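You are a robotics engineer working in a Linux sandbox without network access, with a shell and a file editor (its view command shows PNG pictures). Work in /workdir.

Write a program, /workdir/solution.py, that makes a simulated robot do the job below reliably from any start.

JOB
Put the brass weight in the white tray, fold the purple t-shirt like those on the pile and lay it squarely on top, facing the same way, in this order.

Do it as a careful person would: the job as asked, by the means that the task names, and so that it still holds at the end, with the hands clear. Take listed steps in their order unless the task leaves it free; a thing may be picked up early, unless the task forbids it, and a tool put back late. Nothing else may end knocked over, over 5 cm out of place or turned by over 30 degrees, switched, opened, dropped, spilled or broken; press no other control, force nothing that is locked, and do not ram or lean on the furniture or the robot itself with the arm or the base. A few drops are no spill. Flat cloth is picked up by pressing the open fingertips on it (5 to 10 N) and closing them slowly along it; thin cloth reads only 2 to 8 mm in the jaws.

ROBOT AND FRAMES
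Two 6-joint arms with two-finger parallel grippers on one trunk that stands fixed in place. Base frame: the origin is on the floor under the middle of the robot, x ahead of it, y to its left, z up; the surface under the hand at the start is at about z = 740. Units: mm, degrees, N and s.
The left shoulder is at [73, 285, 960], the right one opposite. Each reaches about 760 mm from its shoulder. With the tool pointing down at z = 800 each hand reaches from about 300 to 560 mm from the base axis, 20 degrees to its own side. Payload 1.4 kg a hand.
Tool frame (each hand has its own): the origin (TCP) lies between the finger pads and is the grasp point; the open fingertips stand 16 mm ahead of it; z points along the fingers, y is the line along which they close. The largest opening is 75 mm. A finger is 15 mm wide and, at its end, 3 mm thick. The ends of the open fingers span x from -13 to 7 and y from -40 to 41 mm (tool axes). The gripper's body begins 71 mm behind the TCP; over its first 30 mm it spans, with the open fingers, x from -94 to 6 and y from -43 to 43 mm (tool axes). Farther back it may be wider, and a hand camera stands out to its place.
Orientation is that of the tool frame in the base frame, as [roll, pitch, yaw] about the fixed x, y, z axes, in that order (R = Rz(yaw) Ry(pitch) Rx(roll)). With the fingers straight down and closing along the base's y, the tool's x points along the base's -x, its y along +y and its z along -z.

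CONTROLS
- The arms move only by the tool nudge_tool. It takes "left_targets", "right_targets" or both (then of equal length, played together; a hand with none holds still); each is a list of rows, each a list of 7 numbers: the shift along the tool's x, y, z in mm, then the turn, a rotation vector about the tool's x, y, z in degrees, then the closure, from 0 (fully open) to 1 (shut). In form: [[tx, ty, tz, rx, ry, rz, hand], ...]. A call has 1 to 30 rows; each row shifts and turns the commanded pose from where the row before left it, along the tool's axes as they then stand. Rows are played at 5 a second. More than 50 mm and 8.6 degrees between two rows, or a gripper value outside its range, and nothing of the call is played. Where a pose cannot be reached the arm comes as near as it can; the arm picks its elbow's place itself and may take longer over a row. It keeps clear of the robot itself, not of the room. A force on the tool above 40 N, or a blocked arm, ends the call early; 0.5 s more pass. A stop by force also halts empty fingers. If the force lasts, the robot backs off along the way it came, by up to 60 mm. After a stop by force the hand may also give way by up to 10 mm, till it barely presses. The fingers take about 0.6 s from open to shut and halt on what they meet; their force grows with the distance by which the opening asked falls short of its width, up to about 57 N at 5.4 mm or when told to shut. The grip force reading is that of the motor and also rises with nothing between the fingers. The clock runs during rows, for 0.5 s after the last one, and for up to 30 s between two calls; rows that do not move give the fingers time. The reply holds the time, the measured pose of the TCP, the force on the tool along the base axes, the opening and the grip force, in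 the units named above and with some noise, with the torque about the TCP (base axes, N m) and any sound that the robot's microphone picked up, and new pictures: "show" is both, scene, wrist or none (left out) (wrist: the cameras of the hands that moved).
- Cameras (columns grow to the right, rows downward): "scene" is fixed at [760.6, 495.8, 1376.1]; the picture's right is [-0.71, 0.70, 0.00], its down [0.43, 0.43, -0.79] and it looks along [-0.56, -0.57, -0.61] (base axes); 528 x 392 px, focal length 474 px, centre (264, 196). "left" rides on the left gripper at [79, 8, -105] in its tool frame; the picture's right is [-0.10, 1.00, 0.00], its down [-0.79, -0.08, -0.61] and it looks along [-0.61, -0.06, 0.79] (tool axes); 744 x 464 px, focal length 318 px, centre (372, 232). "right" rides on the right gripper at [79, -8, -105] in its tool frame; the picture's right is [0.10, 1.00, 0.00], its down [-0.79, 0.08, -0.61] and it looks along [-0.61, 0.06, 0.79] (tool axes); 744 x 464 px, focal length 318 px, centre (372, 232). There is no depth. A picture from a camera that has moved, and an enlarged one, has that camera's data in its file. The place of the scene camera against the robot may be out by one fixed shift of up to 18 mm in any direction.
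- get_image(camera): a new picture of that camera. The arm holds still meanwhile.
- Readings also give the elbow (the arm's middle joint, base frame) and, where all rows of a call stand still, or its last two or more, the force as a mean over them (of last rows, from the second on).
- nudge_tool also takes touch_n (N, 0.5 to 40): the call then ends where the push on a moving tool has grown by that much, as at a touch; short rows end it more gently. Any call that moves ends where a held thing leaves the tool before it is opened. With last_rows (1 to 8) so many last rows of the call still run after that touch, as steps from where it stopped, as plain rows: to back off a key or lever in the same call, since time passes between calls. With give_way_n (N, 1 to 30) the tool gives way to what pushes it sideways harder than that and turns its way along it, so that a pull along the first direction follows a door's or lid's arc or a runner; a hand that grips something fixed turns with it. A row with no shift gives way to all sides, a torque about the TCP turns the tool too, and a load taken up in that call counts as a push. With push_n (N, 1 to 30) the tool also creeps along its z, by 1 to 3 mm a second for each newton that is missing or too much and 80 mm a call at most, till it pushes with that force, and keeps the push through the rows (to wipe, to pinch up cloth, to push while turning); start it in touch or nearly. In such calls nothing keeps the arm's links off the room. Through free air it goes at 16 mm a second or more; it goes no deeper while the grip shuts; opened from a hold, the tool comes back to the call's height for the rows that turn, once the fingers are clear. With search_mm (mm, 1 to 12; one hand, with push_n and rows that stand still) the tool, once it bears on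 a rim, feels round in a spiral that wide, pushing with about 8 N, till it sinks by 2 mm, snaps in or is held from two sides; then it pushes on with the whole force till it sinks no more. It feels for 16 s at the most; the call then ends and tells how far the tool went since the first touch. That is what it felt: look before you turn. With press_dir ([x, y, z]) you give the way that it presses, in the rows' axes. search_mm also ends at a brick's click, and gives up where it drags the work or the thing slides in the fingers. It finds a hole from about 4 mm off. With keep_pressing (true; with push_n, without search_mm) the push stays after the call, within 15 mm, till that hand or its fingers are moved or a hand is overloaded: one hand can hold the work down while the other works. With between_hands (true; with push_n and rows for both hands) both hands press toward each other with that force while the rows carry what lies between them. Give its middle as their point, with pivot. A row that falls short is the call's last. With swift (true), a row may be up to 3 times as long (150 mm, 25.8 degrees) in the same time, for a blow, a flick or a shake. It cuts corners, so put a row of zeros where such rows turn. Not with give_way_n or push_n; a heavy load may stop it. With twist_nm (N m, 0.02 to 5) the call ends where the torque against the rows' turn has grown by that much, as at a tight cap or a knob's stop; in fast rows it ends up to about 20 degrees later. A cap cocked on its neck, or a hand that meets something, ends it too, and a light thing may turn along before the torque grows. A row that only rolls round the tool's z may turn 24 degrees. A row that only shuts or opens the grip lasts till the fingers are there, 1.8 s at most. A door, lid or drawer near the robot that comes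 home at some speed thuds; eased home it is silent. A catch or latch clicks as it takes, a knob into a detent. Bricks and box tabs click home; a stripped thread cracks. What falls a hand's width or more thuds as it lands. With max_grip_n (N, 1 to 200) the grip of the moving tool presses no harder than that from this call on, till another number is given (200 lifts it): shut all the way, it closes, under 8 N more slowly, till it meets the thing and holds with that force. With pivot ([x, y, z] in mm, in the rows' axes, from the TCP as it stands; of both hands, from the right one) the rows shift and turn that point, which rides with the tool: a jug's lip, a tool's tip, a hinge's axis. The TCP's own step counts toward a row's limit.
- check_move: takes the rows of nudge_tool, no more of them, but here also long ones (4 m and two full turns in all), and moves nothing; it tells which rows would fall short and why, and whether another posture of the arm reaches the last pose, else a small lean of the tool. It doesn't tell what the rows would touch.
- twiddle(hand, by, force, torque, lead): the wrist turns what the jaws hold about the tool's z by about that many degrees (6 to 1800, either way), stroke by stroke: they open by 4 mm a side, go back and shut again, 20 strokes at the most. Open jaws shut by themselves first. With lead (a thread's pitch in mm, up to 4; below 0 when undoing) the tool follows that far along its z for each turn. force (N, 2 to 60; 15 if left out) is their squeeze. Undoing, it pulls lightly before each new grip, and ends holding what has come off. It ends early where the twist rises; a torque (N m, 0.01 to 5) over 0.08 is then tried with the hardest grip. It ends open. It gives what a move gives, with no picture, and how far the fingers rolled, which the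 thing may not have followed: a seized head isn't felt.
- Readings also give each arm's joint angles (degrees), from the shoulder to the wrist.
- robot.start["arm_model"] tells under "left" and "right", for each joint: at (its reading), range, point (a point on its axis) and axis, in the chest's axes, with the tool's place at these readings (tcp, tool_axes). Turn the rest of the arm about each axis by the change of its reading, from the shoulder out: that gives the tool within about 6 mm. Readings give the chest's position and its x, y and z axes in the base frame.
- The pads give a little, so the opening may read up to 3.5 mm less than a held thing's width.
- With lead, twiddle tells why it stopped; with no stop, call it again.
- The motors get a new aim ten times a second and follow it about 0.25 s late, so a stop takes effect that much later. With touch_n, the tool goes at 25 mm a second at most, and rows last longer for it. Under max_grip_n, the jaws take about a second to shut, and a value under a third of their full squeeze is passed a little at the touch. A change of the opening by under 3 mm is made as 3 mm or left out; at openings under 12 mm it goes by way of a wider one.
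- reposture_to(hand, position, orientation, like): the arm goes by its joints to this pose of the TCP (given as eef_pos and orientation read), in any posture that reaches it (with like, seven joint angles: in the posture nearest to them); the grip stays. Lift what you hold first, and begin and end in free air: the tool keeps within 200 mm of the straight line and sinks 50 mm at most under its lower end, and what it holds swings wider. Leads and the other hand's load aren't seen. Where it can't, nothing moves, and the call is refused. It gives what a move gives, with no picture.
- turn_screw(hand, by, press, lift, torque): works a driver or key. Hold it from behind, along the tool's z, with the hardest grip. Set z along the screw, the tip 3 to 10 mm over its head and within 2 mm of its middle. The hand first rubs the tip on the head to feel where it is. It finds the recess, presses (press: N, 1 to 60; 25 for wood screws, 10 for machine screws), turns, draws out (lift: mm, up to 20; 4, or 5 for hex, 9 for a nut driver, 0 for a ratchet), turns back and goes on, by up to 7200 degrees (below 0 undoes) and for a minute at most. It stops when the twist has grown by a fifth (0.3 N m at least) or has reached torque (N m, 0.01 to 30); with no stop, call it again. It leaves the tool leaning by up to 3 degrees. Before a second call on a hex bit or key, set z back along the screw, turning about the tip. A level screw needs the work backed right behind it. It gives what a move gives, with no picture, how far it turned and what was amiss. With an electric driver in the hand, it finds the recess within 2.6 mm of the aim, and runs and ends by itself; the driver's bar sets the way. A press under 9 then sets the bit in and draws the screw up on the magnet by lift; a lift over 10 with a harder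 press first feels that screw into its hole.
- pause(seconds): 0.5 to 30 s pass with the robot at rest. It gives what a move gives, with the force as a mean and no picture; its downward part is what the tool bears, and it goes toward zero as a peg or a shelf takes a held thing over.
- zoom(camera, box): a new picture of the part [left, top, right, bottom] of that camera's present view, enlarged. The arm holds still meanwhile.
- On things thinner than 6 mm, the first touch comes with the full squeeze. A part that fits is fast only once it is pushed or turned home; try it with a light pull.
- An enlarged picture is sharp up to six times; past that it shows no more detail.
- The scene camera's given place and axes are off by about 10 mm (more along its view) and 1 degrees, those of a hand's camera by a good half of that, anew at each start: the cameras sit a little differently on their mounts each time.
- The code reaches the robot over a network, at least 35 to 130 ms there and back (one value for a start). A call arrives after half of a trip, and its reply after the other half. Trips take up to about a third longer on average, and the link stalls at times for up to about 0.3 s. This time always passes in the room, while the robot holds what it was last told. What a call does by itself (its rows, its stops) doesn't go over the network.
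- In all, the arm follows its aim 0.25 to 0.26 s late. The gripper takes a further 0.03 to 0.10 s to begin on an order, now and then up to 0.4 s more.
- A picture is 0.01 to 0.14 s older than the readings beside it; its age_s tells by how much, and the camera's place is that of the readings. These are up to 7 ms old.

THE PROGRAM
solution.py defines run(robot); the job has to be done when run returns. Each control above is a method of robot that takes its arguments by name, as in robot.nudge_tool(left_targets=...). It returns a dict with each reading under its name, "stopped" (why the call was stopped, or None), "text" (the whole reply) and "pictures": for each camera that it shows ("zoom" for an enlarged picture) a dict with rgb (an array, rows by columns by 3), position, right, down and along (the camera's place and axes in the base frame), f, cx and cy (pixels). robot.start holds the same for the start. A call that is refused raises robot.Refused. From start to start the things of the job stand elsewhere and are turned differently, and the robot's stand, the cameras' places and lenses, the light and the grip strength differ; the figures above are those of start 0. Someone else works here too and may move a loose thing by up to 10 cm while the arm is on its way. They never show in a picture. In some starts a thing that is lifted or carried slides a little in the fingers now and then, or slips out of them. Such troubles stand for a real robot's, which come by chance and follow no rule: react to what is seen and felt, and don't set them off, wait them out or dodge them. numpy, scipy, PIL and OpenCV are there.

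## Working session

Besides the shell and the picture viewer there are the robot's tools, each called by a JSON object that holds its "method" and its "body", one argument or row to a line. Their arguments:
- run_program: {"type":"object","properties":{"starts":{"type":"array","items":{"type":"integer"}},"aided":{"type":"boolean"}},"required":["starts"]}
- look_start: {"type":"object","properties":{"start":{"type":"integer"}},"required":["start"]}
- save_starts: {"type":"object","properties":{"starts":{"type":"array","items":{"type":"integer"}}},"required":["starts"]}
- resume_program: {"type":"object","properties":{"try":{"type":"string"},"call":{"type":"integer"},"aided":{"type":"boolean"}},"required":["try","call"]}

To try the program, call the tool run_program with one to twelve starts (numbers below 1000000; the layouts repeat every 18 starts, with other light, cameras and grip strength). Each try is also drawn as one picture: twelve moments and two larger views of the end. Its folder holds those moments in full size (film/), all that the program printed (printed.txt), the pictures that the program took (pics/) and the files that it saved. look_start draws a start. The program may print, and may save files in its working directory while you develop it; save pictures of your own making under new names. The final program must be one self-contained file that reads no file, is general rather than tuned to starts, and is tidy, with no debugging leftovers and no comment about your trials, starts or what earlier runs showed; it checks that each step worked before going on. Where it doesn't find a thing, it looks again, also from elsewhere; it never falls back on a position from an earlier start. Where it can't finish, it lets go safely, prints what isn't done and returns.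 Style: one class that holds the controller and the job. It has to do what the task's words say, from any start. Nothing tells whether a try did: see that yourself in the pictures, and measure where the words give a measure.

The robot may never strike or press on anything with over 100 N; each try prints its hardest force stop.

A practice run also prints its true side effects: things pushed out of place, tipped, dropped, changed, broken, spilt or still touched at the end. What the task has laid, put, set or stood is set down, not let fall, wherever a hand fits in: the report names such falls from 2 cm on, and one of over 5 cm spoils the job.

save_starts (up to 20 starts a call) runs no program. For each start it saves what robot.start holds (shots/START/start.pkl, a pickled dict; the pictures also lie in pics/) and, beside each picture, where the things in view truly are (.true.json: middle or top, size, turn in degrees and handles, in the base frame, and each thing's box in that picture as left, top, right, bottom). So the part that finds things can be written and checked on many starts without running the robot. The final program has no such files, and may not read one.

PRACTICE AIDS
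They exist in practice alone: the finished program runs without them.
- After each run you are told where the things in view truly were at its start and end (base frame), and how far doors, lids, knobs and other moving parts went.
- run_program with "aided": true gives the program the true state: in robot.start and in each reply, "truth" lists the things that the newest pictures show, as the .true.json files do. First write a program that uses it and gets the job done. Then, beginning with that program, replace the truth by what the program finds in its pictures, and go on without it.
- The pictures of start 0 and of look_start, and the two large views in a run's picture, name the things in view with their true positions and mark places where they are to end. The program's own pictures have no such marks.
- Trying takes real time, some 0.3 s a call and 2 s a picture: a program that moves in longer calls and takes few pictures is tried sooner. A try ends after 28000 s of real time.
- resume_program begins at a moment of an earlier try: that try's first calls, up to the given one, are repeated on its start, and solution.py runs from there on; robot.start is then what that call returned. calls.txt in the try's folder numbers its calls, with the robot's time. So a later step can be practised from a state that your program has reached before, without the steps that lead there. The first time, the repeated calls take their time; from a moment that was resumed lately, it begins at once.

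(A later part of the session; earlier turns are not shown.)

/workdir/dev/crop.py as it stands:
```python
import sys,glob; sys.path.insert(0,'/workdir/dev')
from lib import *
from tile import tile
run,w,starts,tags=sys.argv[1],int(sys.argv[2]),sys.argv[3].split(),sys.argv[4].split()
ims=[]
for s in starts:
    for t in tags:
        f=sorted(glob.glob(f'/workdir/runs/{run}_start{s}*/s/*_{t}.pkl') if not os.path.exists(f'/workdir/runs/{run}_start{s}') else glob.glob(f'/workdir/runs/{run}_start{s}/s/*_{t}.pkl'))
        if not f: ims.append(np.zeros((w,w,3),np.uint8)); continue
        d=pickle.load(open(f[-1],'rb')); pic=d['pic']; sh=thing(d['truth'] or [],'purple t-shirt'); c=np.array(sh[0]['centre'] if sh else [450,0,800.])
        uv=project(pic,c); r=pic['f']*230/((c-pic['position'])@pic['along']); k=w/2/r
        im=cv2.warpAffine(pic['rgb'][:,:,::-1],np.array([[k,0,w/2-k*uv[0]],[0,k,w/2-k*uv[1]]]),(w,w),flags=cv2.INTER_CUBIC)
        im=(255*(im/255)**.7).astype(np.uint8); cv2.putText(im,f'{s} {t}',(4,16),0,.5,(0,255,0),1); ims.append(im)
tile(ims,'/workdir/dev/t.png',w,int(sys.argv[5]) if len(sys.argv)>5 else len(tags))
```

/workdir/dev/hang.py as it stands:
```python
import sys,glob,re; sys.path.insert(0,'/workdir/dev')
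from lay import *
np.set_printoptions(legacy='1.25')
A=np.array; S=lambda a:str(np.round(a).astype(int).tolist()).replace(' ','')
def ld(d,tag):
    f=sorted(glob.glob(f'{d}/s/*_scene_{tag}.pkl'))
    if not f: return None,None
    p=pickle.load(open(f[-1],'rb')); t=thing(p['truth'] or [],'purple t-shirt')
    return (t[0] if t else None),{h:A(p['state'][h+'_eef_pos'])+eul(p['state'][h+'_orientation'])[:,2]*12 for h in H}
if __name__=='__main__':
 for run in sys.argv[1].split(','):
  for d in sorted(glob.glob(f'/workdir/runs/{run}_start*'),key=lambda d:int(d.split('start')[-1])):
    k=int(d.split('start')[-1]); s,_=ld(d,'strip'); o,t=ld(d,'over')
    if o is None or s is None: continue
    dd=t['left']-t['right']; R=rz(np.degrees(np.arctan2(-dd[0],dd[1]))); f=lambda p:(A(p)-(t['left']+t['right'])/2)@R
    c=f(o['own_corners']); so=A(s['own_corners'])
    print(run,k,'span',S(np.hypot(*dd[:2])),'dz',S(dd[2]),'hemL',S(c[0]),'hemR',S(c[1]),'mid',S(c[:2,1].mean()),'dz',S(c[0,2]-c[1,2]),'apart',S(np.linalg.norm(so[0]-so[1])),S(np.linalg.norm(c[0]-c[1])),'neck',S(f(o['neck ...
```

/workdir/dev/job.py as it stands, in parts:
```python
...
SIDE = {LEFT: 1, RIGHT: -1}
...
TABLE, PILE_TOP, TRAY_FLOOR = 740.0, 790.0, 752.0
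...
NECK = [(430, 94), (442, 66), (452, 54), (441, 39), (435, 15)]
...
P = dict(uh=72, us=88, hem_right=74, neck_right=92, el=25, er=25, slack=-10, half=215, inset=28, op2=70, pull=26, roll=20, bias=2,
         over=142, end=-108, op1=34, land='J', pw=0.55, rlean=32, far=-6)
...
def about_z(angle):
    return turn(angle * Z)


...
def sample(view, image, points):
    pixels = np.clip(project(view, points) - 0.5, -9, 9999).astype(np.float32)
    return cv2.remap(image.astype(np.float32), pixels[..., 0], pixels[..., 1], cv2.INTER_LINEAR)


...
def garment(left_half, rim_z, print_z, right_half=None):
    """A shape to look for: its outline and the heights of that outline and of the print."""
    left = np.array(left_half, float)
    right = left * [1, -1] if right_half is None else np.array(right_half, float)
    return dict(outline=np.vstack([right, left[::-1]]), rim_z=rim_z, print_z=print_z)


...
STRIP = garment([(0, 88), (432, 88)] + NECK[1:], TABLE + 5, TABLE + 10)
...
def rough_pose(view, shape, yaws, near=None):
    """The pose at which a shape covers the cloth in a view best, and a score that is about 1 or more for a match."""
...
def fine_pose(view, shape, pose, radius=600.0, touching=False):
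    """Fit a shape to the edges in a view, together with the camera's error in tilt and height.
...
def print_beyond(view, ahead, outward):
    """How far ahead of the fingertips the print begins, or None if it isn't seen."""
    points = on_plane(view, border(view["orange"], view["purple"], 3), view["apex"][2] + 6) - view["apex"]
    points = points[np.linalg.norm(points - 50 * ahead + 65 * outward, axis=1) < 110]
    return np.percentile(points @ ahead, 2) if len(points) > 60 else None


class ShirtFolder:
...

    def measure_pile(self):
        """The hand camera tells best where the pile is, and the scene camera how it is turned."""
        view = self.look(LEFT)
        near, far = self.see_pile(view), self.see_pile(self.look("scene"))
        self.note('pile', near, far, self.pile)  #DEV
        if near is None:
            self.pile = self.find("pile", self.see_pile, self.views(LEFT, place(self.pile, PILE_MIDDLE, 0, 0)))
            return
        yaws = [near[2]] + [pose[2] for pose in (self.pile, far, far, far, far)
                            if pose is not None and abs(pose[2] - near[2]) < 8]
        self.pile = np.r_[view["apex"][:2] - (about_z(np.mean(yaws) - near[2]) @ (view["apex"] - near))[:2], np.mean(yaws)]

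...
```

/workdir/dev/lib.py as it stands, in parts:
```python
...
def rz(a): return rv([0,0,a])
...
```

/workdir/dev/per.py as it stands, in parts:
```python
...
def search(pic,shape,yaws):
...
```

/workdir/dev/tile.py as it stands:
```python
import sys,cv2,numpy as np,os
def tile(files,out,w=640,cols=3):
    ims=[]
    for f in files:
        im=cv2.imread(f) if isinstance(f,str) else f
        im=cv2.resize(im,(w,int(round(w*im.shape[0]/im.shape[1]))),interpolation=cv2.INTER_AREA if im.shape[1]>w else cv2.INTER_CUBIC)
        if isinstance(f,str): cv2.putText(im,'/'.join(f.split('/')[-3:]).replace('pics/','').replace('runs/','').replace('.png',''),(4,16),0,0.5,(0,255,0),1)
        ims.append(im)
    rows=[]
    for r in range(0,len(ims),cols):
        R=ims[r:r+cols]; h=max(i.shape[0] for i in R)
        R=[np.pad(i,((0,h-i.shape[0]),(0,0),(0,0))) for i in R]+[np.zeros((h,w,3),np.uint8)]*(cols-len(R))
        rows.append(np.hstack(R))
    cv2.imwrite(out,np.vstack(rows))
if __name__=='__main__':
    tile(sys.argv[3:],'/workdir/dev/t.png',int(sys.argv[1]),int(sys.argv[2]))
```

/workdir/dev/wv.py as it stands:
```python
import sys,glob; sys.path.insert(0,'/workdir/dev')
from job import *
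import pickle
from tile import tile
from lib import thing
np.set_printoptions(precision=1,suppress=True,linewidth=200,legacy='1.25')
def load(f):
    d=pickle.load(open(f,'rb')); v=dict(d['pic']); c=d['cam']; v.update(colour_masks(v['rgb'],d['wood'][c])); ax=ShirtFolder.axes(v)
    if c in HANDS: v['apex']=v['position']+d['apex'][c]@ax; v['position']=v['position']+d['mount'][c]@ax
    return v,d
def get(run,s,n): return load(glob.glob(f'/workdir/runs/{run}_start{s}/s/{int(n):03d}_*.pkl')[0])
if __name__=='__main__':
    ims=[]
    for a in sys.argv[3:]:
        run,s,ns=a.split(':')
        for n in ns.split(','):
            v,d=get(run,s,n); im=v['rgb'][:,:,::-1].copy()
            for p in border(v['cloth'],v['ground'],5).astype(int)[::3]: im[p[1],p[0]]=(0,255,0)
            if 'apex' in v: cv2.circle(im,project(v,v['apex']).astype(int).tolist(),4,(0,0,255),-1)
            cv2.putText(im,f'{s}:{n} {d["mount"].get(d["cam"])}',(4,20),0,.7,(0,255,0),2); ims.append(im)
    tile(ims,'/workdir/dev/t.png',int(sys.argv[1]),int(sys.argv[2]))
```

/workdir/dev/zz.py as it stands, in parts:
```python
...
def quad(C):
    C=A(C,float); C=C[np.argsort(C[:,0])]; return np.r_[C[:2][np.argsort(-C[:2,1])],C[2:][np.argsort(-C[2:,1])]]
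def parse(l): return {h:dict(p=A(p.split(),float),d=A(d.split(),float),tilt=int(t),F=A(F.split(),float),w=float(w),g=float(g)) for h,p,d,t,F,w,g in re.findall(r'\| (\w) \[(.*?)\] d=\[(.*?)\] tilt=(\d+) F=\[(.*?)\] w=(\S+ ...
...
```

```bash
cd /workdir && cat > dev/top.py <<'E'
# top-down rectified wrist views round the apex: top.py run:start:n,n ...
from wv import *
def top(v,z,c=None,R=200,st=1.):
    c=v['apex'] if c is None else c
    x,y=np.mgrid[R:-R:-st,R:-R:-st]; g=np.dstack([x+c[0],y+c[1],np.full(x.shape,z)])
    return sample(v,v['rgb'],g).astype(np.uint8)[:,:,::-1].copy()
if __name__=='__main__':
    ims=[]
    for a in sys.argv[2:]:
        run,s=a.split(':'); fs=sorted(glob.glob(f'/workdir/runs/{run}_start{s}/s/*.pkl')); i=[j for j,f in enumerate(fs) if 'measure_' in f][-1]
        fs=[f for f in fs[i:] if '_pinch' in f]
        for h in HANDS:
            ff=[f for f in fs if h in f.split('/')[-1]]
            for j,f in enumerate((ff[0],ff[-1])):
                v,d=load(f); im=top(v,TABLE+16 if j==0 else v['apex'][2]+6,v['apex']-60*SIDE[h]*Y)
                cv2.circle(im,(200-60*SIDE[h],200),3,(0,255,0),-1); cv2.putText(im,f'{s} {h} {j}',(4,20),0,.6,(0,255,0),2); ims.append(im)
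    tile(ims,'/workdir/dev/t.png',int(sys.argv[1]),4)
E
cd dev && python top.py 330 019:2 019:0 018:13
```

```text
(no output)
```

View /workdir/dev/t.png

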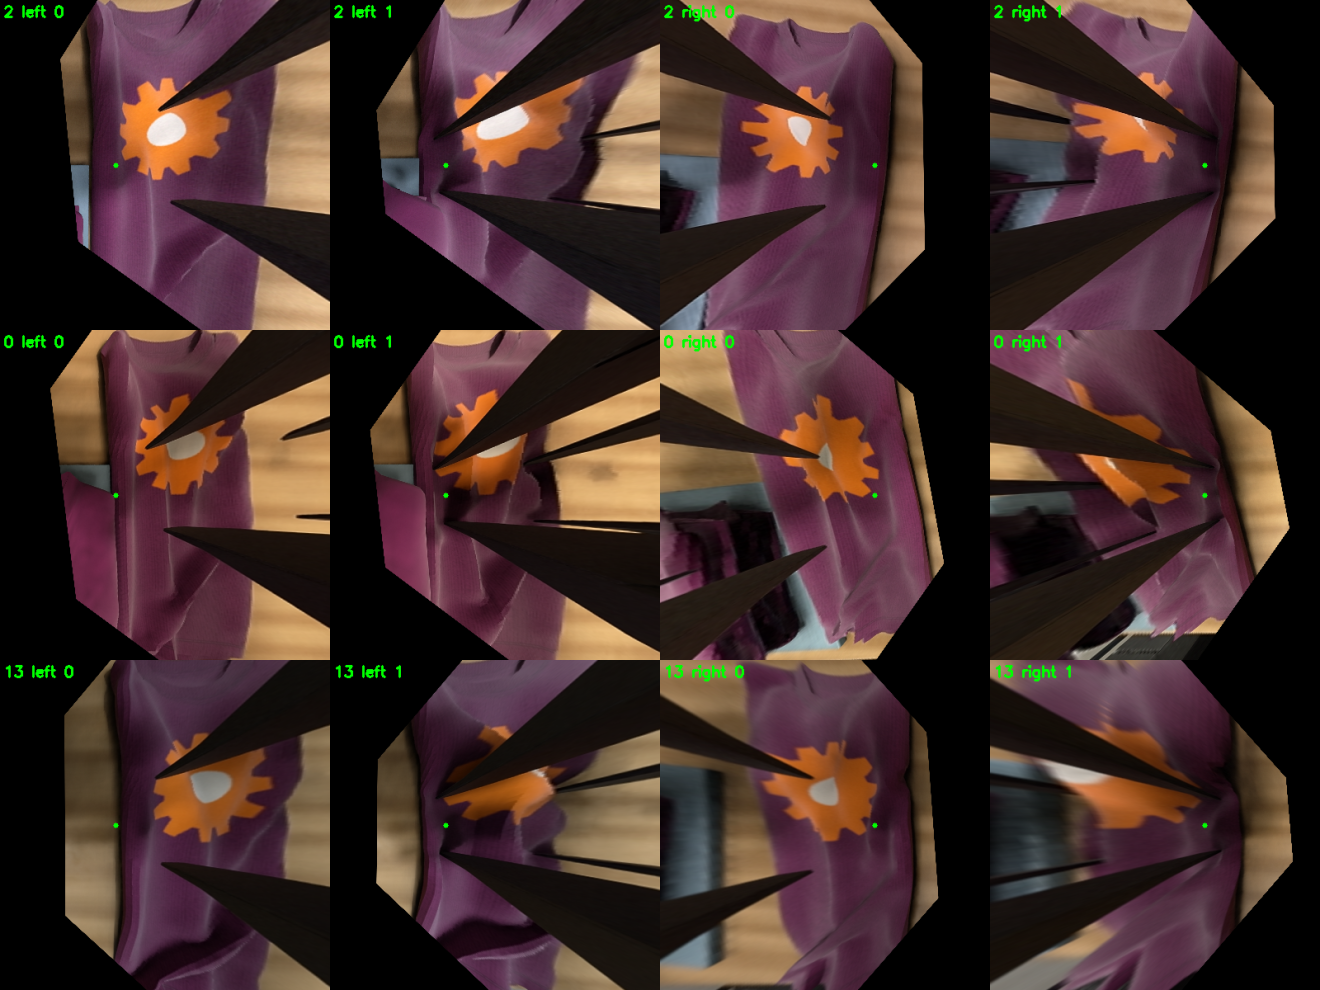

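```bash
cd /workdir && cat > dev/skew.py <<'E'
import sys; sys.path.insert(0,'/workdir/dev')
from zz import parse,quad,ld,rz,A,re
from lib import thing
from wv import *
import job
job.P['pw']=0.2
rows=[]
for run in sys.argv[1].split(','):
  for d in sorted(glob.glob(f'/workdir/runs/{run}_start*'),key=lambda d:int(d.split('start')[-1])):
    k=int(d.split('start')[-1]); txt=open(d+'/log.txt').read(); L=txt.split('\n'); s,_=ld(d,'strip'); o,t=ld(d,'over'); e,_=ld(d,'end')
    pin=[parse(l) for l in L if l.startswith('pinch') and re.search('g=[1-9]',l)]; b=[p for p in pin if len(p)==2]
    if o is None or e is None or not b or pin[-1] is not b[0]: continue
    b=b[0]; Q=quad(s['corners']); ax=Q[2]+Q[3]-Q[0]-Q[1]; ax/=np.linalg.norm(ax); sy=np.degrees(np.arctan2(ax[1],ax[0]))
    dd=t['left']-t['right']; R=rz(np.degrees(np.arctan2(-dd[0],dd[1]))); f=lambda p:(A(p)-(t['left']+t['right'])/2)@R; c=f(o['own_corners']); so=A(s['own_corners'])
    hem=c[:2,1].mean()-(so[:2,1].mean()-Q[:2,1].mean()); neck=f(o['neck'])[1]-(s['neck'][1]-Q[2:,1].mean())
    E=quad(f(e['corners'])); dc=(neck-hem)/400*np.hypot(*dd[:2]); fd=E[3,0]-E[2,0]; fl=E[2:,1].mean()-E[:2,1].mean()
    fit=A(re.findall(r'NOTE strip \w+ \S+ \(array\(\[(.*?)\]',txt)[-1].split(','),float); ed=A(re.findall(r'NOTE edges \[(.*?)\]',txt)[-1].split(),float)
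    shape=garment([(0,ed[0]),(432,ed[1])]+NECK[1:],TABLE+5,TABLE+10,[(0,ed[2]),(432,ed[3])]+[(a,-c) for a,c in NECK[1:]])
    fs=sorted(glob.glob(d+'/s/*.pkl')); i=[j for j,f in enumerate(fs) if 'measure_' in f][-1]
    v,_=load([f for f in fs if 'scene_strip' in f][-1]); p,_=rough_pose(v,STRIP,range(-16,17,4),fit[:3]); p,_=fine_pose(v,shape,p); ys=np.nan if p is None else p[2]
    fs=[f for f in fs[i:] if '_pinch' in f]; r=dict(run=run,k=k,dc=dc,fd=fd,fl=fl,sy=sy,ym=fit[2],ys=ys,read=(b['l']['p']-b['r']['p'])@ax,dz=dd[2]-b['l']['p'][2]+b['r']['p'][2],mean=(hem+neck)/2)
    for h in HANDS:
        ff=[f for f in fs if h in f.split('/')[-1]]; v,_=load(ff[0])
        p,_=fine_pose(v,shape,fit[:3],260); r['yh'+h[0]]=np.nan if p is None else p[2]; r['fit'+h[0]]=v['fit'][0][3:]
        v,_=load(ff[-1]); g=[print_beyond(v,about_z(y)@X,about_z(y)@Y*SIDE[h]) for y in range(-15,16,5)]; r['g'+h[0]]=A([np.nan if x is None else x for x in g])
    rows.append(r); print(run,k,'L%d'%(k%18),*[f'{n} {r[n]:.1f}' for n in 'dc fd fl sy ym ys yhl yhr read dz'.split()])
pickle.dump(rows,open('/tmp/skew.pkl','wb'))
E
cd dev && python skew.py 016,017,018,019
```

```text
016 0 L0 dc -10.2 fd 2.9 fl 4.4 sy 4.0 ym 11.3 ys 6.5 yhl 2.8 yhr 13.2 read -16.3 dz -3.1
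016 1 L1 dc 0.9 fd -6.1 fl 6.6 sy 6.6 ym 6.2 ys 3.7 yhl -1.3 yhr 7.3 read 6.3 dz 1.3
016 3 L3 dc -24.9 fd -23.9 fl 4.9 sy 1.9 ym 8.1 ys 4.8 yhl 1.0 yhr 25.1 read -18.6 dz -14.5
016 4 L4 dc -12.0 fd 0.2 fl -1.7 sy 2.8 ym 5.2 ys 2.4 yhl 2.2 yhr 4.2 read -2.0 dz -4.5
016 7 L7 dc -6.5 fd 11.5 fl 24.3 sy 7.1 ym 6.4 ys 7.3 yhl 5.9 yhr 7.0 read 9.0 dz -3.5
016 12 L12 dc -9.0 fd -3.1 fl -4.9 sy 3.1 ym 1.1 ys 3.5 yhl -16.0 yhr 3.3 read 7.9 dz -7.3
016 13 L13 dc -4.8 fd 10.6 fl 19.6 sy 1.3 ym 2.6 ys 3.1 yhl 4.2 yhr 4.0 read -4.0 dz -0.2
017 1 L1 dc -18.5 fd -1.5 fl -2.2 sy 3.5 ym 5.1 ys 2.5 yhl -2.2 yhr 10.5 read -14.3 dz 1.0
017 3 L3 dc -14.8 fd -53.5 fl -42.9 sy -2.2 ym 5.4 ys 1.4 yhl -3.0 yhr 14.8 read -26.6 dz -13.5
017 4 L4 dc -24.8 fd 11.7 fl 3.9 sy 2.5 ym 4.1 ys 1.2 yhl -12.1 yhr 8.4 read -20.8 dz -4.5
017 5 L5 dc 1.7 fd 31.8 fl 17.0 sy 2.9 ym -0.4 ys 0.2 yhl 4.0 yhr -40.9 read 1.2 dz -31.7
017 7 L7 dc -19.2 fd 6.9 fl 8.2 sy 3.9 ym 1.7 ys 3.3 yhl 3.2 yhr -8.8 read -18.5 dz 5.1
017 8 L8 dc -8.1 fd -6.3 fl 8.2 sy 0.6 ym 2.6 ys -0.5 yhl 11.2 yhr 4.6 read -1.7 dz -10.8
017 12 L12 dc -13.7 fd -3.7 fl -2.6 sy 1.1 ym -1.5 ys -1.2 yhl 7.8 yhr 4.7 read -0.7 dz 4.0
017 13 L13 dc -0.3 fd 17.0 fl 11.8 sy 1.8 ym 1.6 ys 1.5 yhl 9.7 yhr 1.7 read 2.6 dz -3.6
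018 1 L1 dc -10.1 fd -12.5 fl 16.9 sy 5.7 ym 6.0 ys 3.8 yhl 1.8 yhr 8.8 read -0.6 dz -0.3
018 7 L7 dc -7.3 fd -3.4 fl 2.0 sy 5.5 ym 3.0 ys 4.0 yhl 3.5 yhr 5.2 read 12.4 dz -7.5
018 8 L8 dc -11.4 fd -7.8 fl -10.4 sy -1.7 ym 2.8 ys 1.2 yhl 15.9 yhr 2.2 read -8.0 dz -14.3
018 12 L12 dc 3.7 fd -3.7 fl 8.1 sy -0.6 ym -0.1 ys 0.8 yhl 5.8 yhr 2.3 read 21.2 dz -6.3
018 13 L13 dc -13.4 fd 17.4 fl 13.5 sy -1.0 ym 2.0 ys 2.1 yhl 4.5 yhr 0.5 read 1.5 dz -5.4
018 17 L17 dc -4.9 fd 50.5 fl 44.5 sy -0.1 ym -3.2 ys -0.2 yhl -8.1 yhr 2.6 read 21.9 dz -6.6
018 1003 L13 dc 0.0 fd 30.4 fl 28.1 sy 1.3 ym 2.2 ys 2.1 yhl 2.2 yhr 6.5 read 2.3 dz -5.9
018 1015 L7 dc 8.9 fd 0.5 fl 6.3 sy 4.3 ym 0.8 ys 5.0 yhl 2.9 yhr 4.6 read 2.5 dz 2.3
018 1016 L8 dc -14.9 fd 39.9 fl 29.7 sy -0.6 ym 1.3 ys 0.2 yhl -0.2 yhr 4.2 read 1.3 dz -17.8
019 0 L0 dc -13.7 fd -3.0 fl -6.1 sy 0.3 ym 8.2 ys 2.7 yhl 1.2 yhr 4.8 read -19.4 dz -6.1
019 2 L2 dc 12.5 fd 7.5 fl 20.4 sy 2.4 ym -1.1 ys 2.3 yhl 0.3 yhr 2.1 read 14.8 dz -11.6
019 3 L3 dc -5.8 fd 5.2 fl 7.4 sy 0.0 ym 3.3 ys 0.2 yhl -1.0 yhr 4.2 read -6.9 dz -6.1
019 6 L6 dc -11.6 fd -4.3 fl 1.5 sy 0.7 ym 2.3 ys 3.1 yhl 1.1 yhr 6.9 read -4.5 dz -13.5
019 10 L10 dc 3.7 fd 11.7 fl 8.3 sy 3.0 ym -0.1 ys -0.4 yhl -4.7 yhr 2.4 read 2.0 dz -3.6
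019 15 L15 dc -4.6 fd -20.0 fl -12.0 sy 0.1 ym 4.6 ys 1.1 yhl -3.8 yhr 6.8 read -6.8 dz -2.6
019 16 L16 dc -10.4 fd -23.7 fl 4.2 sy -1.9 ym 0.0 ys 1.4 yhl 0.8 yhr 7.2 read -14.8 dz -14.9
```

```bash
cd /workdir/dev && cat > /tmp/b.py <<'E'
import sys; sys.path.insert(0,'/workdir/dev')
from zz import *
rows=pickle.load(open('/tmp/skew.pkl','rb')); T=[]
for r in rows:
    d=f"/workdir/runs/{r['run']}_start{r['k']}"; p=pickle.load(open(glob.glob(d+'/s/*_end.pkl')[-1],'rb')); e,_=ld(d,'end'); s,_=ld(d,'strip')
    f=lambda q:A(q)@rz(p['pile'][2]); E=quad(f(e['corners'])); Q=quad(A(s['corners'])@rz(r['sy'])); H_=f(e['own_corners'])
    g=lambda h,y:np.interp(y,range(-15,16,5),r['g'+h])
    t=dict(ns=E[0,0]-E[1,0],fs=E[2,0]-E[3,0],ss=Q[2,0]-Q[3,0],fl=E[2:,1].mean()-E[:2,1].mean(),nk=f(e['neck'])[1]-E[:2,1].mean(),hm=H_[:2,1].mean()-E[:2,1].mean(),dc=r['dc'],mean=r['mean'],read=r['read'],ye=r['ym']-r['sy'],yes=r['ym']-r['ys'],dz=r['dz'],
      g0=g('r',r['ym'])-g('l',r['ym']),g1=g('r',r['ym'])-g('l',r['ys']),g2=g('r',r['ys'])-g('l',r['ys']))
    t['len']=t['ns']-t['fs']+t['ss']; T.append(t)
    print(r['run'],r['k'],*[f'{k} {v:.0f}' for k,v in t.items()])
K=list(T[0]); M=np.ma.masked_invalid([[t[k] for k in K] for t in T])
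print('     ',*[f'{k:>5s}' for k in K]); print('mean ',*[f'{x:5.1f}' for x in M.mean(0)]); print('sd   ',*[f'{x:5.1f}' for x in M.std(0)])
for k,c in zip(K,np.ma.corrcoef(M.T)): print(f'{k:5s}',*[f'{x:5.2f}' for x in c])
E
python /tmp/b.py
```

```text
016 0 ns 7 fs -6 ss 7 fl 7 nk 4 hm 9 dc -10 mean 4 read -16 ye 7 yes 5 dz -3 g0 -3 g1 -9 g2 -15 len 21
016 1 ns -2 fs 7 ss -11 fl 6 nk 9 hm -9 dc 1 mean 22 read 6 ye -0 yes 3 dz 1 g0 -7 g1 -10 g2 -14 len -20
016 3 ns 2 fs 25 ss 8 fl 4 nk -8 hm -7 dc -25 mean -18 read -19 ye 6 yes 3 dz -15 g0 -9 g1 -11 g2 -16 len -15
016 4 ns 4 fs 3 ss 5 fl -5 nk -13 hm -2 dc -12 mean 9 read -2 ye 2 yes 3 dz -4 g0 10 g1 5 g2 1 len 6
016 7 ns -5 fs -12 ss 12 fl 25 nk 15 hm -21 dc -6 mean 4 read 9 ye -1 yes -1 dz -4 g0 -9 g1 -8 g2 -6 len 20
016 12 ns 1 fs 2 ss 9 fl -4 nk 17 hm -3 dc -9 mean 5 read 8 ye -2 yes -2 dz -7 g0 2 g1 4 g2 7 len 8
016 13 ns -16 fs -8 ss 6 fl 17 nk 15 hm -1 dc -5 mean 11 read -4 ye 1 yes -1 dz -0 g0 -2 g1 -1 g2 -0 len -3
017 1 ns 6 fs 5 ss 2 fl -5 nk -33 hm 3 dc -19 mean 8 read -14 ye 2 yes 3 dz 1 g0 1 g1 -1 g2 -5 len 2
017 3 ns 8 fs 51 ss -9 fl -41 nk -45 hm 3 dc -15 mean -17 read -27 ye 8 yes 4 dz -13 g0 -1 g1 -6 g2 -12 len -52
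017 4 ns 11 fs -13 ss -8 fl 5 nk -58 hm 4 dc -25 mean -28 read -21 ye 2 yes 3 dz -5 g0 -1 g1 -5 g2 -8 len 16
017 5 ns -22 fs -31 ss -10 fl 16 nk -6 hm 21 dc 2 mean 56 read 1 ye -3 yes -1 dz -32 g0 -3 g1 -2 g2 -2 len -1
017 7 ns -8 fs -0 ss -2 fl 3 nk -29 hm 15 dc -19 mean 19 read -19 ye -2 yes -2 dz 5 g0 2 g1 3 g2 4 len -9
017 8 ns -14 fs 12 ss 2 fl 3 nk 13 hm 34 dc -8 mean 10 read -2 ye 2 yes 3 dz -11 g0 2 g1 -2 g2 -5 len -24
017 12 ns 3 fs 11 ss -7 fl -9 nk -14 hm 23 dc -14 mean 10 read -1 ye -3 yes -0 dz 4 g0 nan g1 nan g2 nan len -15
017 13 ns -9 fs -17 ss 2 fl 12 nk 2 hm 6 dc -0 mean 18 read 3 ye -0 yes 0 dz -4 g0 2 g1 2 g2 1 len 10
018 1 ns -3 fs 15 ss 8 fl 14 nk 3 hm 3 dc -10 mean 7 read -1 ye 0 yes 2 dz -0 g0 -3 g1 -4 g2 -7 len -10
018 7 ns 3 fs 5 ss 4 fl 1 nk -8 hm -10 dc -7 mean -8 read 12 ye -2 yes -1 dz -8 g0 5 g1 6 g2 7 len 2
018 8 ns -2 fs 10 ss 5 fl -13 nk -12 hm -8 dc -11 mean -11 read -8 ye 4 yes 2 dz -14 g0 3 g1 1 g2 0 len -7
018 12 ns -8 fs 4 ss -4 fl 7 nk 35 hm 16 dc 4 mean 19 read 21 ye 1 yes -1 dz -6 g0 -4 g1 -3 g2 -1 len -16
018 13 ns -11 fs -21 ss -4 fl 17 nk 8 hm 29 dc -13 mean 9 read 2 ye 3 yes -0 dz -5 g0 -6 g1 -6 g2 -6 len 6
018 17 ns -19 fs -26 ss -8 fl 22 nk 24 hm 21 dc -5 mean -1 read 22 ye -3 yes -3 dz -7 g0 7 g1 11 g2 14 len -2
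018 1003 ns -13 fs -30 ss -3 fl 28 nk 44 hm 30 dc 0 mean 34 read 2 ye 1 yes 0 dz -6 g0 -4 g1 -4 g2 -5 len 13
018 1015 ns -4 fs -2 ss 2 fl 8 nk 21 hm -38 dc 9 mean 16 read 3 ye -4 yes -4 dz 2 g0 -2 g1 1 g2 5 len -1
018 1016 ns -0 fs -34 ss -3 fl 24 nk 7 hm 32 dc -15 mean -8 read 1 ye 2 yes 1 dz -18 g0 -1 g1 -3 g2 -5 len 30
019 0 ns 1 fs 8 ss 6 fl -12 nk -25 hm 4 dc -14 mean -14 read -19 ye 8 yes 5 dz -6 g0 -8 g1 -12 g2 -18 len -1
019 2 ns 2 fs 0 ss 1 fl 13 nk 31 hm -5 dc 12 mean 17 read 15 ye -4 yes -3 dz -12 g0 3 g1 7 g2 11 len 3
019 3 ns 18 fs 3 ss -6 fl -1 nk -15 hm -14 dc -6 mean -8 read -7 ye 3 yes 3 dz -6 g0 4 g1 2 g2 -1 len 9
019 6 ns 4 fs 6 ss 2 fl 0 nk -4 hm 4 dc -12 mean -16 read -5 ye 2 yes -1 dz -14 g0 -2 g1 -1 g2 -0 len 1
019 10 ns 2 fs -7 ss -15 fl 2 nk -14 hm -24 dc 4 mean 13 read 2 ye -3 yes 0 dz -4 g0 3 g1 3 g2 2 len -7
019 15 ns 12 fs 24 ss 4 fl -16 nk -16 hm -12 dc -5 mean 5 read -7 ye 5 yes 4 dz -3 g0 1 g1 -2 g2 -6 len -8
019 16 ns -2 fs 28 ss 8 fl -1 nk -17 hm -11 dc -10 mean -17 read -15 ye 2 yes -1 dz -15 g0 -3 g1 -1 g2 0 len -22
         ns    fs    ss    fl    nk    hm    dc  mean  read    ye   yes    dz    g0    g1    g2   len
mean   -1.8   0.4   0.1   4.1  -2.2   2.9  -7.9   4.8  -2.5   1.1   0.7  -6.6  -0.7  -1.6  -2.7  -2.1
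sd      9.1  18.2   6.8  13.7  22.5  16.9   8.7  17.0  11.9   3.3   2.4   7.4   4.5   5.5   7.6  15.6
ns     1.00  0.51  0.09 -0.59 -0.55 -0.44 -0.31 -0.60 -0.43  0.40  0.47  0.19  0.13 -0.11 -0.27  0.03
fs     0.51  1.00  0.24 -0.81 -0.42 -0.37 -0.25 -0.45 -0.46  0.43  0.36  0.08 -0.04 -0.19 -0.29 -0.77
ss     0.09  0.24  1.00  0.02  0.13 -0.25 -0.21 -0.27 -0.12  0.29  0.05  0.06 -0.15 -0.12 -0.09  0.20
fl    -0.59 -0.81  0.02  1.00  0.65  0.26  0.31  0.42  0.55 -0.46 -0.45 -0.02 -0.19  0.07  0.23  0.61
nk    -0.55 -0.42  0.13  0.65  1.00  0.15  0.66  0.50  0.77 -0.37 -0.52 -0.01 -0.10  0.18  0.34  0.23
hm    -0.44 -0.37 -0.25  0.26  0.15  1.00 -0.26  0.22  0.05  0.08  0.10 -0.22 -0.03 -0.09 -0.11  0.06
dc    -0.31 -0.25 -0.21  0.31  0.66 -0.26  1.00  0.62  0.68 -0.52 -0.50 -0.02  0.13  0.35  0.46  0.02
mean  -0.60 -0.45 -0.27  0.42  0.50  0.22  0.62  1.00  0.45 -0.53 -0.34  0.03 -0.00  0.14  0.23  0.07
read  -0.43 -0.46 -0.12  0.55  0.77  0.05  0.68  0.45  1.00 -0.68 -0.64  0.01  0.22  0.49  0.61  0.23
ye     0.40  0.43  0.29 -0.46 -0.37  0.08 -0.52 -0.53 -0.68  1.00  0.82 -0.14 -0.32 -0.63 -0.76 -0.14
yes    0.47  0.36  0.05 -0.45 -0.52  0.10 -0.50 -0.34 -0.64  0.82  1.00 -0.00 -0.21 -0.62 -0.83 -0.12
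dz     0.19  0.08  0.06 -0.02 -0.01 -0.22 -0.02  0.03  0.01 -0.14 -0.00  1.00  0.05  0.03  0.00  0.04
g0     0.13 -0.04 -0.15 -0.19 -0.10 -0.03  0.13 -0.00  0.22 -0.32 -0.21  0.05  1.00  0.89  0.71  0.05
g1    -0.11 -0.19 -0.12  0.07  0.18 -0.09  0.35  0.14  0.49 -0.63 -0.62  0.03  0.89  1.00  0.95  0.11
g2    -0.27 -0.29 -0.09  0.23  0.34 -0.11  0.46  0.23  0.61 -0.76 -0.83  0.00  0.71  0.95  1.00  0.14
len    0.03 -0.77  0.20  0.61  0.23  0.06  0.02  0.07  0.23 -0.14 -0.12  0.04  0.05  0.11  0.14  1.00
```

```bash
cd /workdir && grep -h "^lay_on\|^pinch.*| l.*| r\|^press.*| l.*| r" runs/017_start5/log.txt runs/019_start5/log.txt runs/016_start3/log.txt runs/019_start16/log.txt runs/016_start1/log.txt| cut -c1-230; python dev/ev.py 017,018,019 dh | grep -o "^01. [0-9]* L[0-9]*\|hands \S*\|hang span.*neck \S*\]" | paste -sd' ' | sed 's/ 01/\n01/g'
```

```text
pinch        t=70 n=13 gap=(19, 'ha', 'ha') | l [535 -89 797] d=[ 2 -2 12] tilt=37 F=[ 3 -1  1] w=69.6 g=0 | r [ 536 -182  793] d=[3 2 8] tilt=41 F=[-1  1  2] w=70.0 g=0
press        t=74 n=10 gap=(19, 'ha', 'ha') | l [522 -90 749] d=[ 6 -5 18] tilt=37 F=[1 1 3] w=69.6 g=0 | r [ 515 -181  759] d=[ 9  5 28] tilt=42 F=[-2 -1  8] w=69.8 g=0
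pinch        t=93 n=12 gap=57 | l [523 -92 747] d=[ 7 -7 16] tilt=38 F=[-2  2  3] w=6.8 g=13 | r [ 528 -215  755] d=[13  6 24] tilt=43 F=[ 1 -1  6] w=6.0 g=10
lay_on_pile  t=96 n=11 gap=60 | l [ 525  -86 1018] d=[  0  -7 -18] tilt=48 F=[ 2 -3 -2] w=6.8 g=12 | r [ 524 -221 1032] d=[-1  7 -4] tilt=45 F=[-3  3 -2] w=5.8 g=8
lay_on_pile  t=99 n=13 gap=97 | l [ 622  281 1000] d=[ -8 -19  -5] tilt=47 F=[-5 -3 -4] w=6.7 g=12 | r [ 615  165 1040] d=[-7 13 35] tilt=78 F=[-11  -3  -1] w=5.7 g=8
lay_on_pile  t=103 n=15 gap=71 | l [382 303 817] d=[  2 -11   1] tilt=38 F=[ 4 -1 -2] w=6.6 g=12 | r [375 179 821] d=[ 3 13  5] tilt=44 F=[ 6  8 -1] w=5.6 g=8
lay_on_pile  t=104 n=1 gap=71 | l [380 310 815] d=[ 0 -5 -1] tilt=37 F=[2 2 0] w=29.7 g=0 | r [374 174 818] d=[2 8 2] tilt=42 F=[4 5 0] w=29.6 g=0
lay_on_pile  t=105 n=3 gap=101 | l [360 349 902] d=[ 0 -6 -4] tilt=37 F=[ 0 -1 -2] w=29.6 g=0 | r [350 131 902] d=[-1  5 -4] tilt=41 F=[2 2 0] w=29.6 g=0
pinch        t=81 n=13 gap=(14, 'ha', 'ha') | l [537 -54 796] d=[ 4  1 11] tilt=34 F=[ 4 -2  1] w=69.5 g=0 | r [ 537 -166  794] d=[4 2 9] tilt=32 F=[0 1 2] w=69.8 g=0
press        t=84 n=11 gap=(14, 'ha', 'ha') | l [516 -70 748] d=[ 5 -5 17] tilt=35 F=[0 1 3] w=69.5 g=0 | r [ 510 -171  757] d=[ 8  3 26] tilt=33 F=[-4  0  9] w=69.7 g=0
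pinch        t=98 n=12 gap=(24, 'ha', 'ha') | l [519 -73 748] d=[ 8 -7 17] tilt=36 F=[0 1 3] w=8.0 g=15 | r [ 515 -177  757] d=[17  6 26] tilt=34 F=[-3  1  8] w=7.9 g=12
lay_on_pile  t=101 n=11 gap=51 | l [ 515  -66 1020] d=[ -2  -7 -16] tilt=67 F=[-3 -1 -4] w=7.9 g=15 | r [ 513 -181 1029] d=[-4  9 -7] tilt=71 F=[-5  4 -3] w=7.5 g=10
lay_on_pile  t=104 n=13 gap=138 | l [ 623  268 1002] d=[ -3 -16  -3] tilt=84 F=[ 1 -4 -1] w=7.9 g=14 | r [ 602  167 1035] d=[-14  13  30] tilt=87 F=[-10  -2   1] w=7.5 g=9
pinch        t=137 n=14 gap=46 | l [ 479 -121  780] d=[ 4  0 12] tilt=29 F=[ 3 -2  2] w=70.0 g=0 | r [ 498 -276  775] d=[ 1 -1  7] tilt=32 F=[0 0 1] w=70.0 g=0
press        t=140 n=11 gap=46 | l [ 387 -130  754] d=[ 0  3 23] tilt=27 F=[ 0  0 12] w=70.0 g=1 | r [ 485 -280  749] d=[ 3  1 18] tilt=32 F=[-2  0  6] w=70.0 g=0
pinch        t=163 n=12 gap=36 | l [ 466 -151  757] d=[  8 -14  26] tilt=32 F=[-4  3  5] w=7.6 g=14 | r [ 489 -277  749] d=[ 8  4 18] tilt=33 F=[-2  1  6] w=7.3 g=12
lay_on_pile  t=166 n=11 gap=38 | l [ 464 -142 1019] d=[ -3  -4 -17] tilt=46 F=[-3  2 -4] w=7.3 g=13 | r [ 485 -287 1026] d=[ -3   3 -10] tilt=35 F=[ 6 -1  2] w=6.9 g=10
lay_on_pile  t=169 n=11 gap=75 | l [ 648  117 1004] d=[-3 -3 -1] tilt=48 F=[-1  0 -1] w=7.3 g=12 | r [ 663  -34 1010] d=[-4  0  5] tilt=59 F=[-1  1  2] w=6.9 g=9
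lay_on_pile  t=172 n=15 gap=44 | l [409  88 817] d=[ 6 -4  1] tilt=29 F=[ 5 -1  0] w=7.3 g=12 | r [424 -58 815] d=[ 4  3 -1] tilt=33 F=[ 6  2 -1] w=6.9 g=9
lay_on_pile  t=174 n=1 gap=44 | l [403  91 814] d=[ 1 -1 -2] tilt=28 F=[ 2 -1 -1] w=30.0 g=0 | r [424 -58 815] d=[ 5  3 -1] tilt=33 F=[0 0 0] w=29.7 g=0
lay_on_pile  t=175 n=3 gap=69 | l [379 133 899] d=[-4  1 -7] tilt=27 F=[ 2 -2 -1] w=30.0 g=0 | r [ 394 -103  900] d=[-5 -3 -6] tilt=31 F=[-1 -1 -2] w=29.7 g=0
pinch        t=82 n=13 gap=(0, 'ha', 'ha') | l [483 -98 797] d=[ 4 -1 12] tilt=27 F=[-2  1  2] w=69.8 g=0 | r [ 482 -210  792] d=[ 3 -1  7] tilt=32 F=[1 0 2] w=70.0 g=0
press        t=86 n=11 gap=(-12, 'ha', 'ha') | l [ 470 -126  759] d=[ 3  0 28] tilt=26 F=[1 0 9] w=69.8 g=1 | r [ 473 -215  753] d=[ 3  5 22] tilt=35 F=[-2 -3  9] w=70.0 g=0
press        t=89 n=12 gap=(-12, 'ha', 'ha') | l [ 468 -126  760] d=[ 4 -6 29] tilt=27 F=[ 4 -3  8] w=69.8 g=0 | r [ 470 -225  748] d=[ 3  3 17] tilt=33 F=[-2 -1  8] w=70.0 g=0
pinch        t=112 n=12 gap=(-6, 'ha', 'ha') | l [ 471 -133  759] d=[  7 -13  28] tilt=29 F=[-3  2  6] w=5.2 g=58 | r [ 483 -222  748] d=[ 9  3 17] tilt=34 F=[-1 -1  7] w=8.0 g=9
lay_on_pile  t=115 n=11 gap=(20, 'ha', 'ha') | l [ 473 -126 1041] d=[-4 -6  5] tilt=61 F=[-7  2 -2] w=5.2 g=57 | r [ 475 -231 1026] d=[ -2   4 -10] tilt=72 F=[-1  3 -2] w=8.0 g=7
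lay_on_pile  t=117 n=9 gap=116 | l [ 526   74 1007] d=[-3 -7  2] tilt=60 F=[ 0 -1  0] w=5.2 g=58 | r [ 510  -32 1011] d=[-1  2  6] tilt=68 F=[0 1 1] w=7.8 g=6
lay_on_pile  t=121 n=15 gap=(3, 'ha', 'ha') | l [287 112 820] d=[ 6 -6  4] tilt=27 F=[ 3 -2 -1] w=5.2 g=58 | r [268   8 820] d=[4 3 4] tilt=34 F=[-1 -2  0] w=7.8 g=7
lay_on_pile  t=122 n=1 gap=(3, 'ha', 'ha') | l [285 115 818] d=[ 3 -3  2] tilt=27 F=[ 2 -1 -1] w=30.2 g=0 | r [266   5 819] d=[2 1 3] tilt=33 F=[ 0 -2  0] w=29.8 g=0
lay_on_pile  t=124 n=3 gap=(25, 'ha', 'ha') | l [260 159 903] d=[-2  1 -3] tilt=25 F=[ 1 -1 -2] w=30.2 g=0 | r [242 -38 899] d=[-2 -2 -7] tilt=31 F=[-1  1 -2] w=29.8 g=0
pinch        t=69 n=14 gap=46 | l [492 -86 779] d=[ 5  0 11] tilt=27 F=[ 2 -2  1] w=69.7 g=0 | r [ 508 -240  774] d=[4 1 6] tilt=32 F=[3 0 1] w=70.0 g=0
press        t=72 n=8 gap=46 | l [464 -80 751] d=[ 6 -3 20] tilt=28 F=[1 0 3] w=69.7 g=0 | r [ 475 -234  747] d=[ 5 -1 16] tilt=32 F=[-2 -1  7] w=70.0 g=0
pinch        t=93 n=12 gap=61 | l [464 -72 749] d=[  4 -10  18] tilt=29 F=[0 0 2] w=5.0 g=50 | r [ 476 -230  746] d=[ 5  3 15] tilt=33 F=[-3  0  6] w=4.2 g=50
lay_on_pile  t=96 n=11 gap=63 | l [ 459  -63 1031] d=[-1 -4 -5] tilt=37 F=[-5  2 -4] w=5.0 g=50 | r [ 476 -238 1027] d=[-4  4 -9] tilt=35 F=[-2  2 -2] w=4.2 g=50
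lay_on_pile  t=99 n=12 gap=97 | l [ 536  278 1009] d=[-4 -8  4] tilt=31 F=[-2 -1 -2] w=5.0 g=50 | r [ 565  110 1005] d=[-7  5  0] tilt=57 F=[-5 -2 -2] w=4.2 g=50
lay_on_pile  t=103 n=15 gap=73 | l [298 238 819] d=[ 5 -4  3] tilt=29 F=[ 4 -1  0] w=5.0 g=50 | r [332  70 817] d=[6 9 1] tilt=34 F=[ 5  6 -1] w=4.2 g=49
lay_on_pile  t=104 n=1 gap=73 | l [298 241 818] d=[ 5 -1  2] tilt=28 F=[2 0 0] w=30.0 g=0 | r [333  71 817] d=[ 7 10  1] tilt=34 F=[0 0 0] w=30.2 g=0
lay_on_pile  t=106 n=3 gap=97 | l [270 282 903] d=[-4  0 -3] tilt=26 F=[-2 -1 -2] w=30.0 g=0 | r [302  22 898] d=[-4  1 -8] tilt=31 F=[-1  0 -2] w=30.2 g=0
017 0 L0 hang span 155 dz -1 hem [[76,-177],[-58,-207]] neck [28,5,-209] hang span 137 dz 2 hem [[57,-173],[-21,-198]] neck [61,-22,-184] hang span 119 dz -5 hem [[-5,-169],[15,-151]] neck [30,-29,-191] hang span 153 dz -5 hem [[37,-185],[-43,-198]] neck [53,-63,-192] hang span 117 dz -40 hem [[86,-202],[-12,-256]] neck [25,29,-209] hang span 137 dz 3 hem [[94,-181],[-27,-220]] neck [30,-16,-193] hang span 119 dz -1 hem [[64,-202],[-24,-190]] neck [26,-6,-199] hang span 131 dz 13 hem [[64,-193],[-26,-198]] neck [41,-20,-197] hang span 97 dz 3 hem [[36,-190],[-19,-196]] neck [24,9,-195]
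018 1 L1 hands [3,3] hang span 126 dz 2 hem [[31,-188],[-30,-186]] neck [37,-12,-202] hands [3,5] hang span 132 dz -8 hem [[33,-201],[-52,-198]] neck [30,-21,-197] hands [5,4] hang span 93 dz -1 hem [[16,-188],[-9,-197]] neck [30,-25,-189] hands [8,10] hang span 117 dz 4 hem [[46,-214],[-27,-192]] neck [30,25,-181] hands [11,9] hang span 114 dz 2 hem [[68,-202],[-23,-210]] neck [33,-14,-194] hands [5,6] hang span 106 dz -1 hem [[28,-206],[-25,-195]] neck [35,-10,-200] hands [0,15] hang span 109 dz 3 hem [[-69,-157],[-13,-152]] neck [37,46,-241] hands [17,15] hang span 122 dz 2 hem [[80,-218],[-24,-208]] neck [33,28,-202] hands [0,17] hang span 98 dz 7 hem [[58,-203],[-21,-220]] neck [31,-37,-195] hands [4,0] hang span 115 dz -6 hem [[40,-201],[-39,-208]] neck [37,-16,-198] hands [1,8] hang span 130 dz 1 hem [[17,-194],[-67,-215]] neck [4,28,-201] hands [8,7] hang span 97 dz -6 hem [[64,-212],[-28,-200]] neck [48,-32,-200] hands [3,9] hang span 105 dz -4 hem [[31,-178],[-6,-197]] neck [33,-30,-178] hands [2,2] hang span 154 dz -4 hem [[41,-202],[-62,-180]] neck [35,31,-201] hands [6,7] hang span 104 dz 3 hem [[4,-182],[-8,-182]] neck [38,-20,-190] hands [1,3]
019 5 L5 hands [3,10] hang span 103 dz -33 hem [[62,-193],[10,-236]] neck [26,82,-172] hands [2,2] hang span 137 dz -11 hem [[23,-177],[-36,-180]] neck [36,-28,-193] hands [2,6] hang span 140 dz -9 hem [[40,-192],[-49,-202]] neck [32,-2,-198] hands [1,5]
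019 12 L12 hands [6,8]
019 14 L14 hands [5,0] hang span 154 dz 3 hem [[22,-161],[12,-115]] neck [67,-14,-224] hands [3,2] hang span 109 dz 4 hem [[39,-190],[-21,-185]] neck [21,0,-188] hands [3,5] hang span 107 dz -4 hem [[-11,-171],[-35,-188]] neck [20,-27,-191]
```

```bash
cd /workdir && python dev/crop.py 019 440 "5 16" "strip closed over" 3; cp dev/t.png /tmp/t1.png
```

```text
(no output)
```

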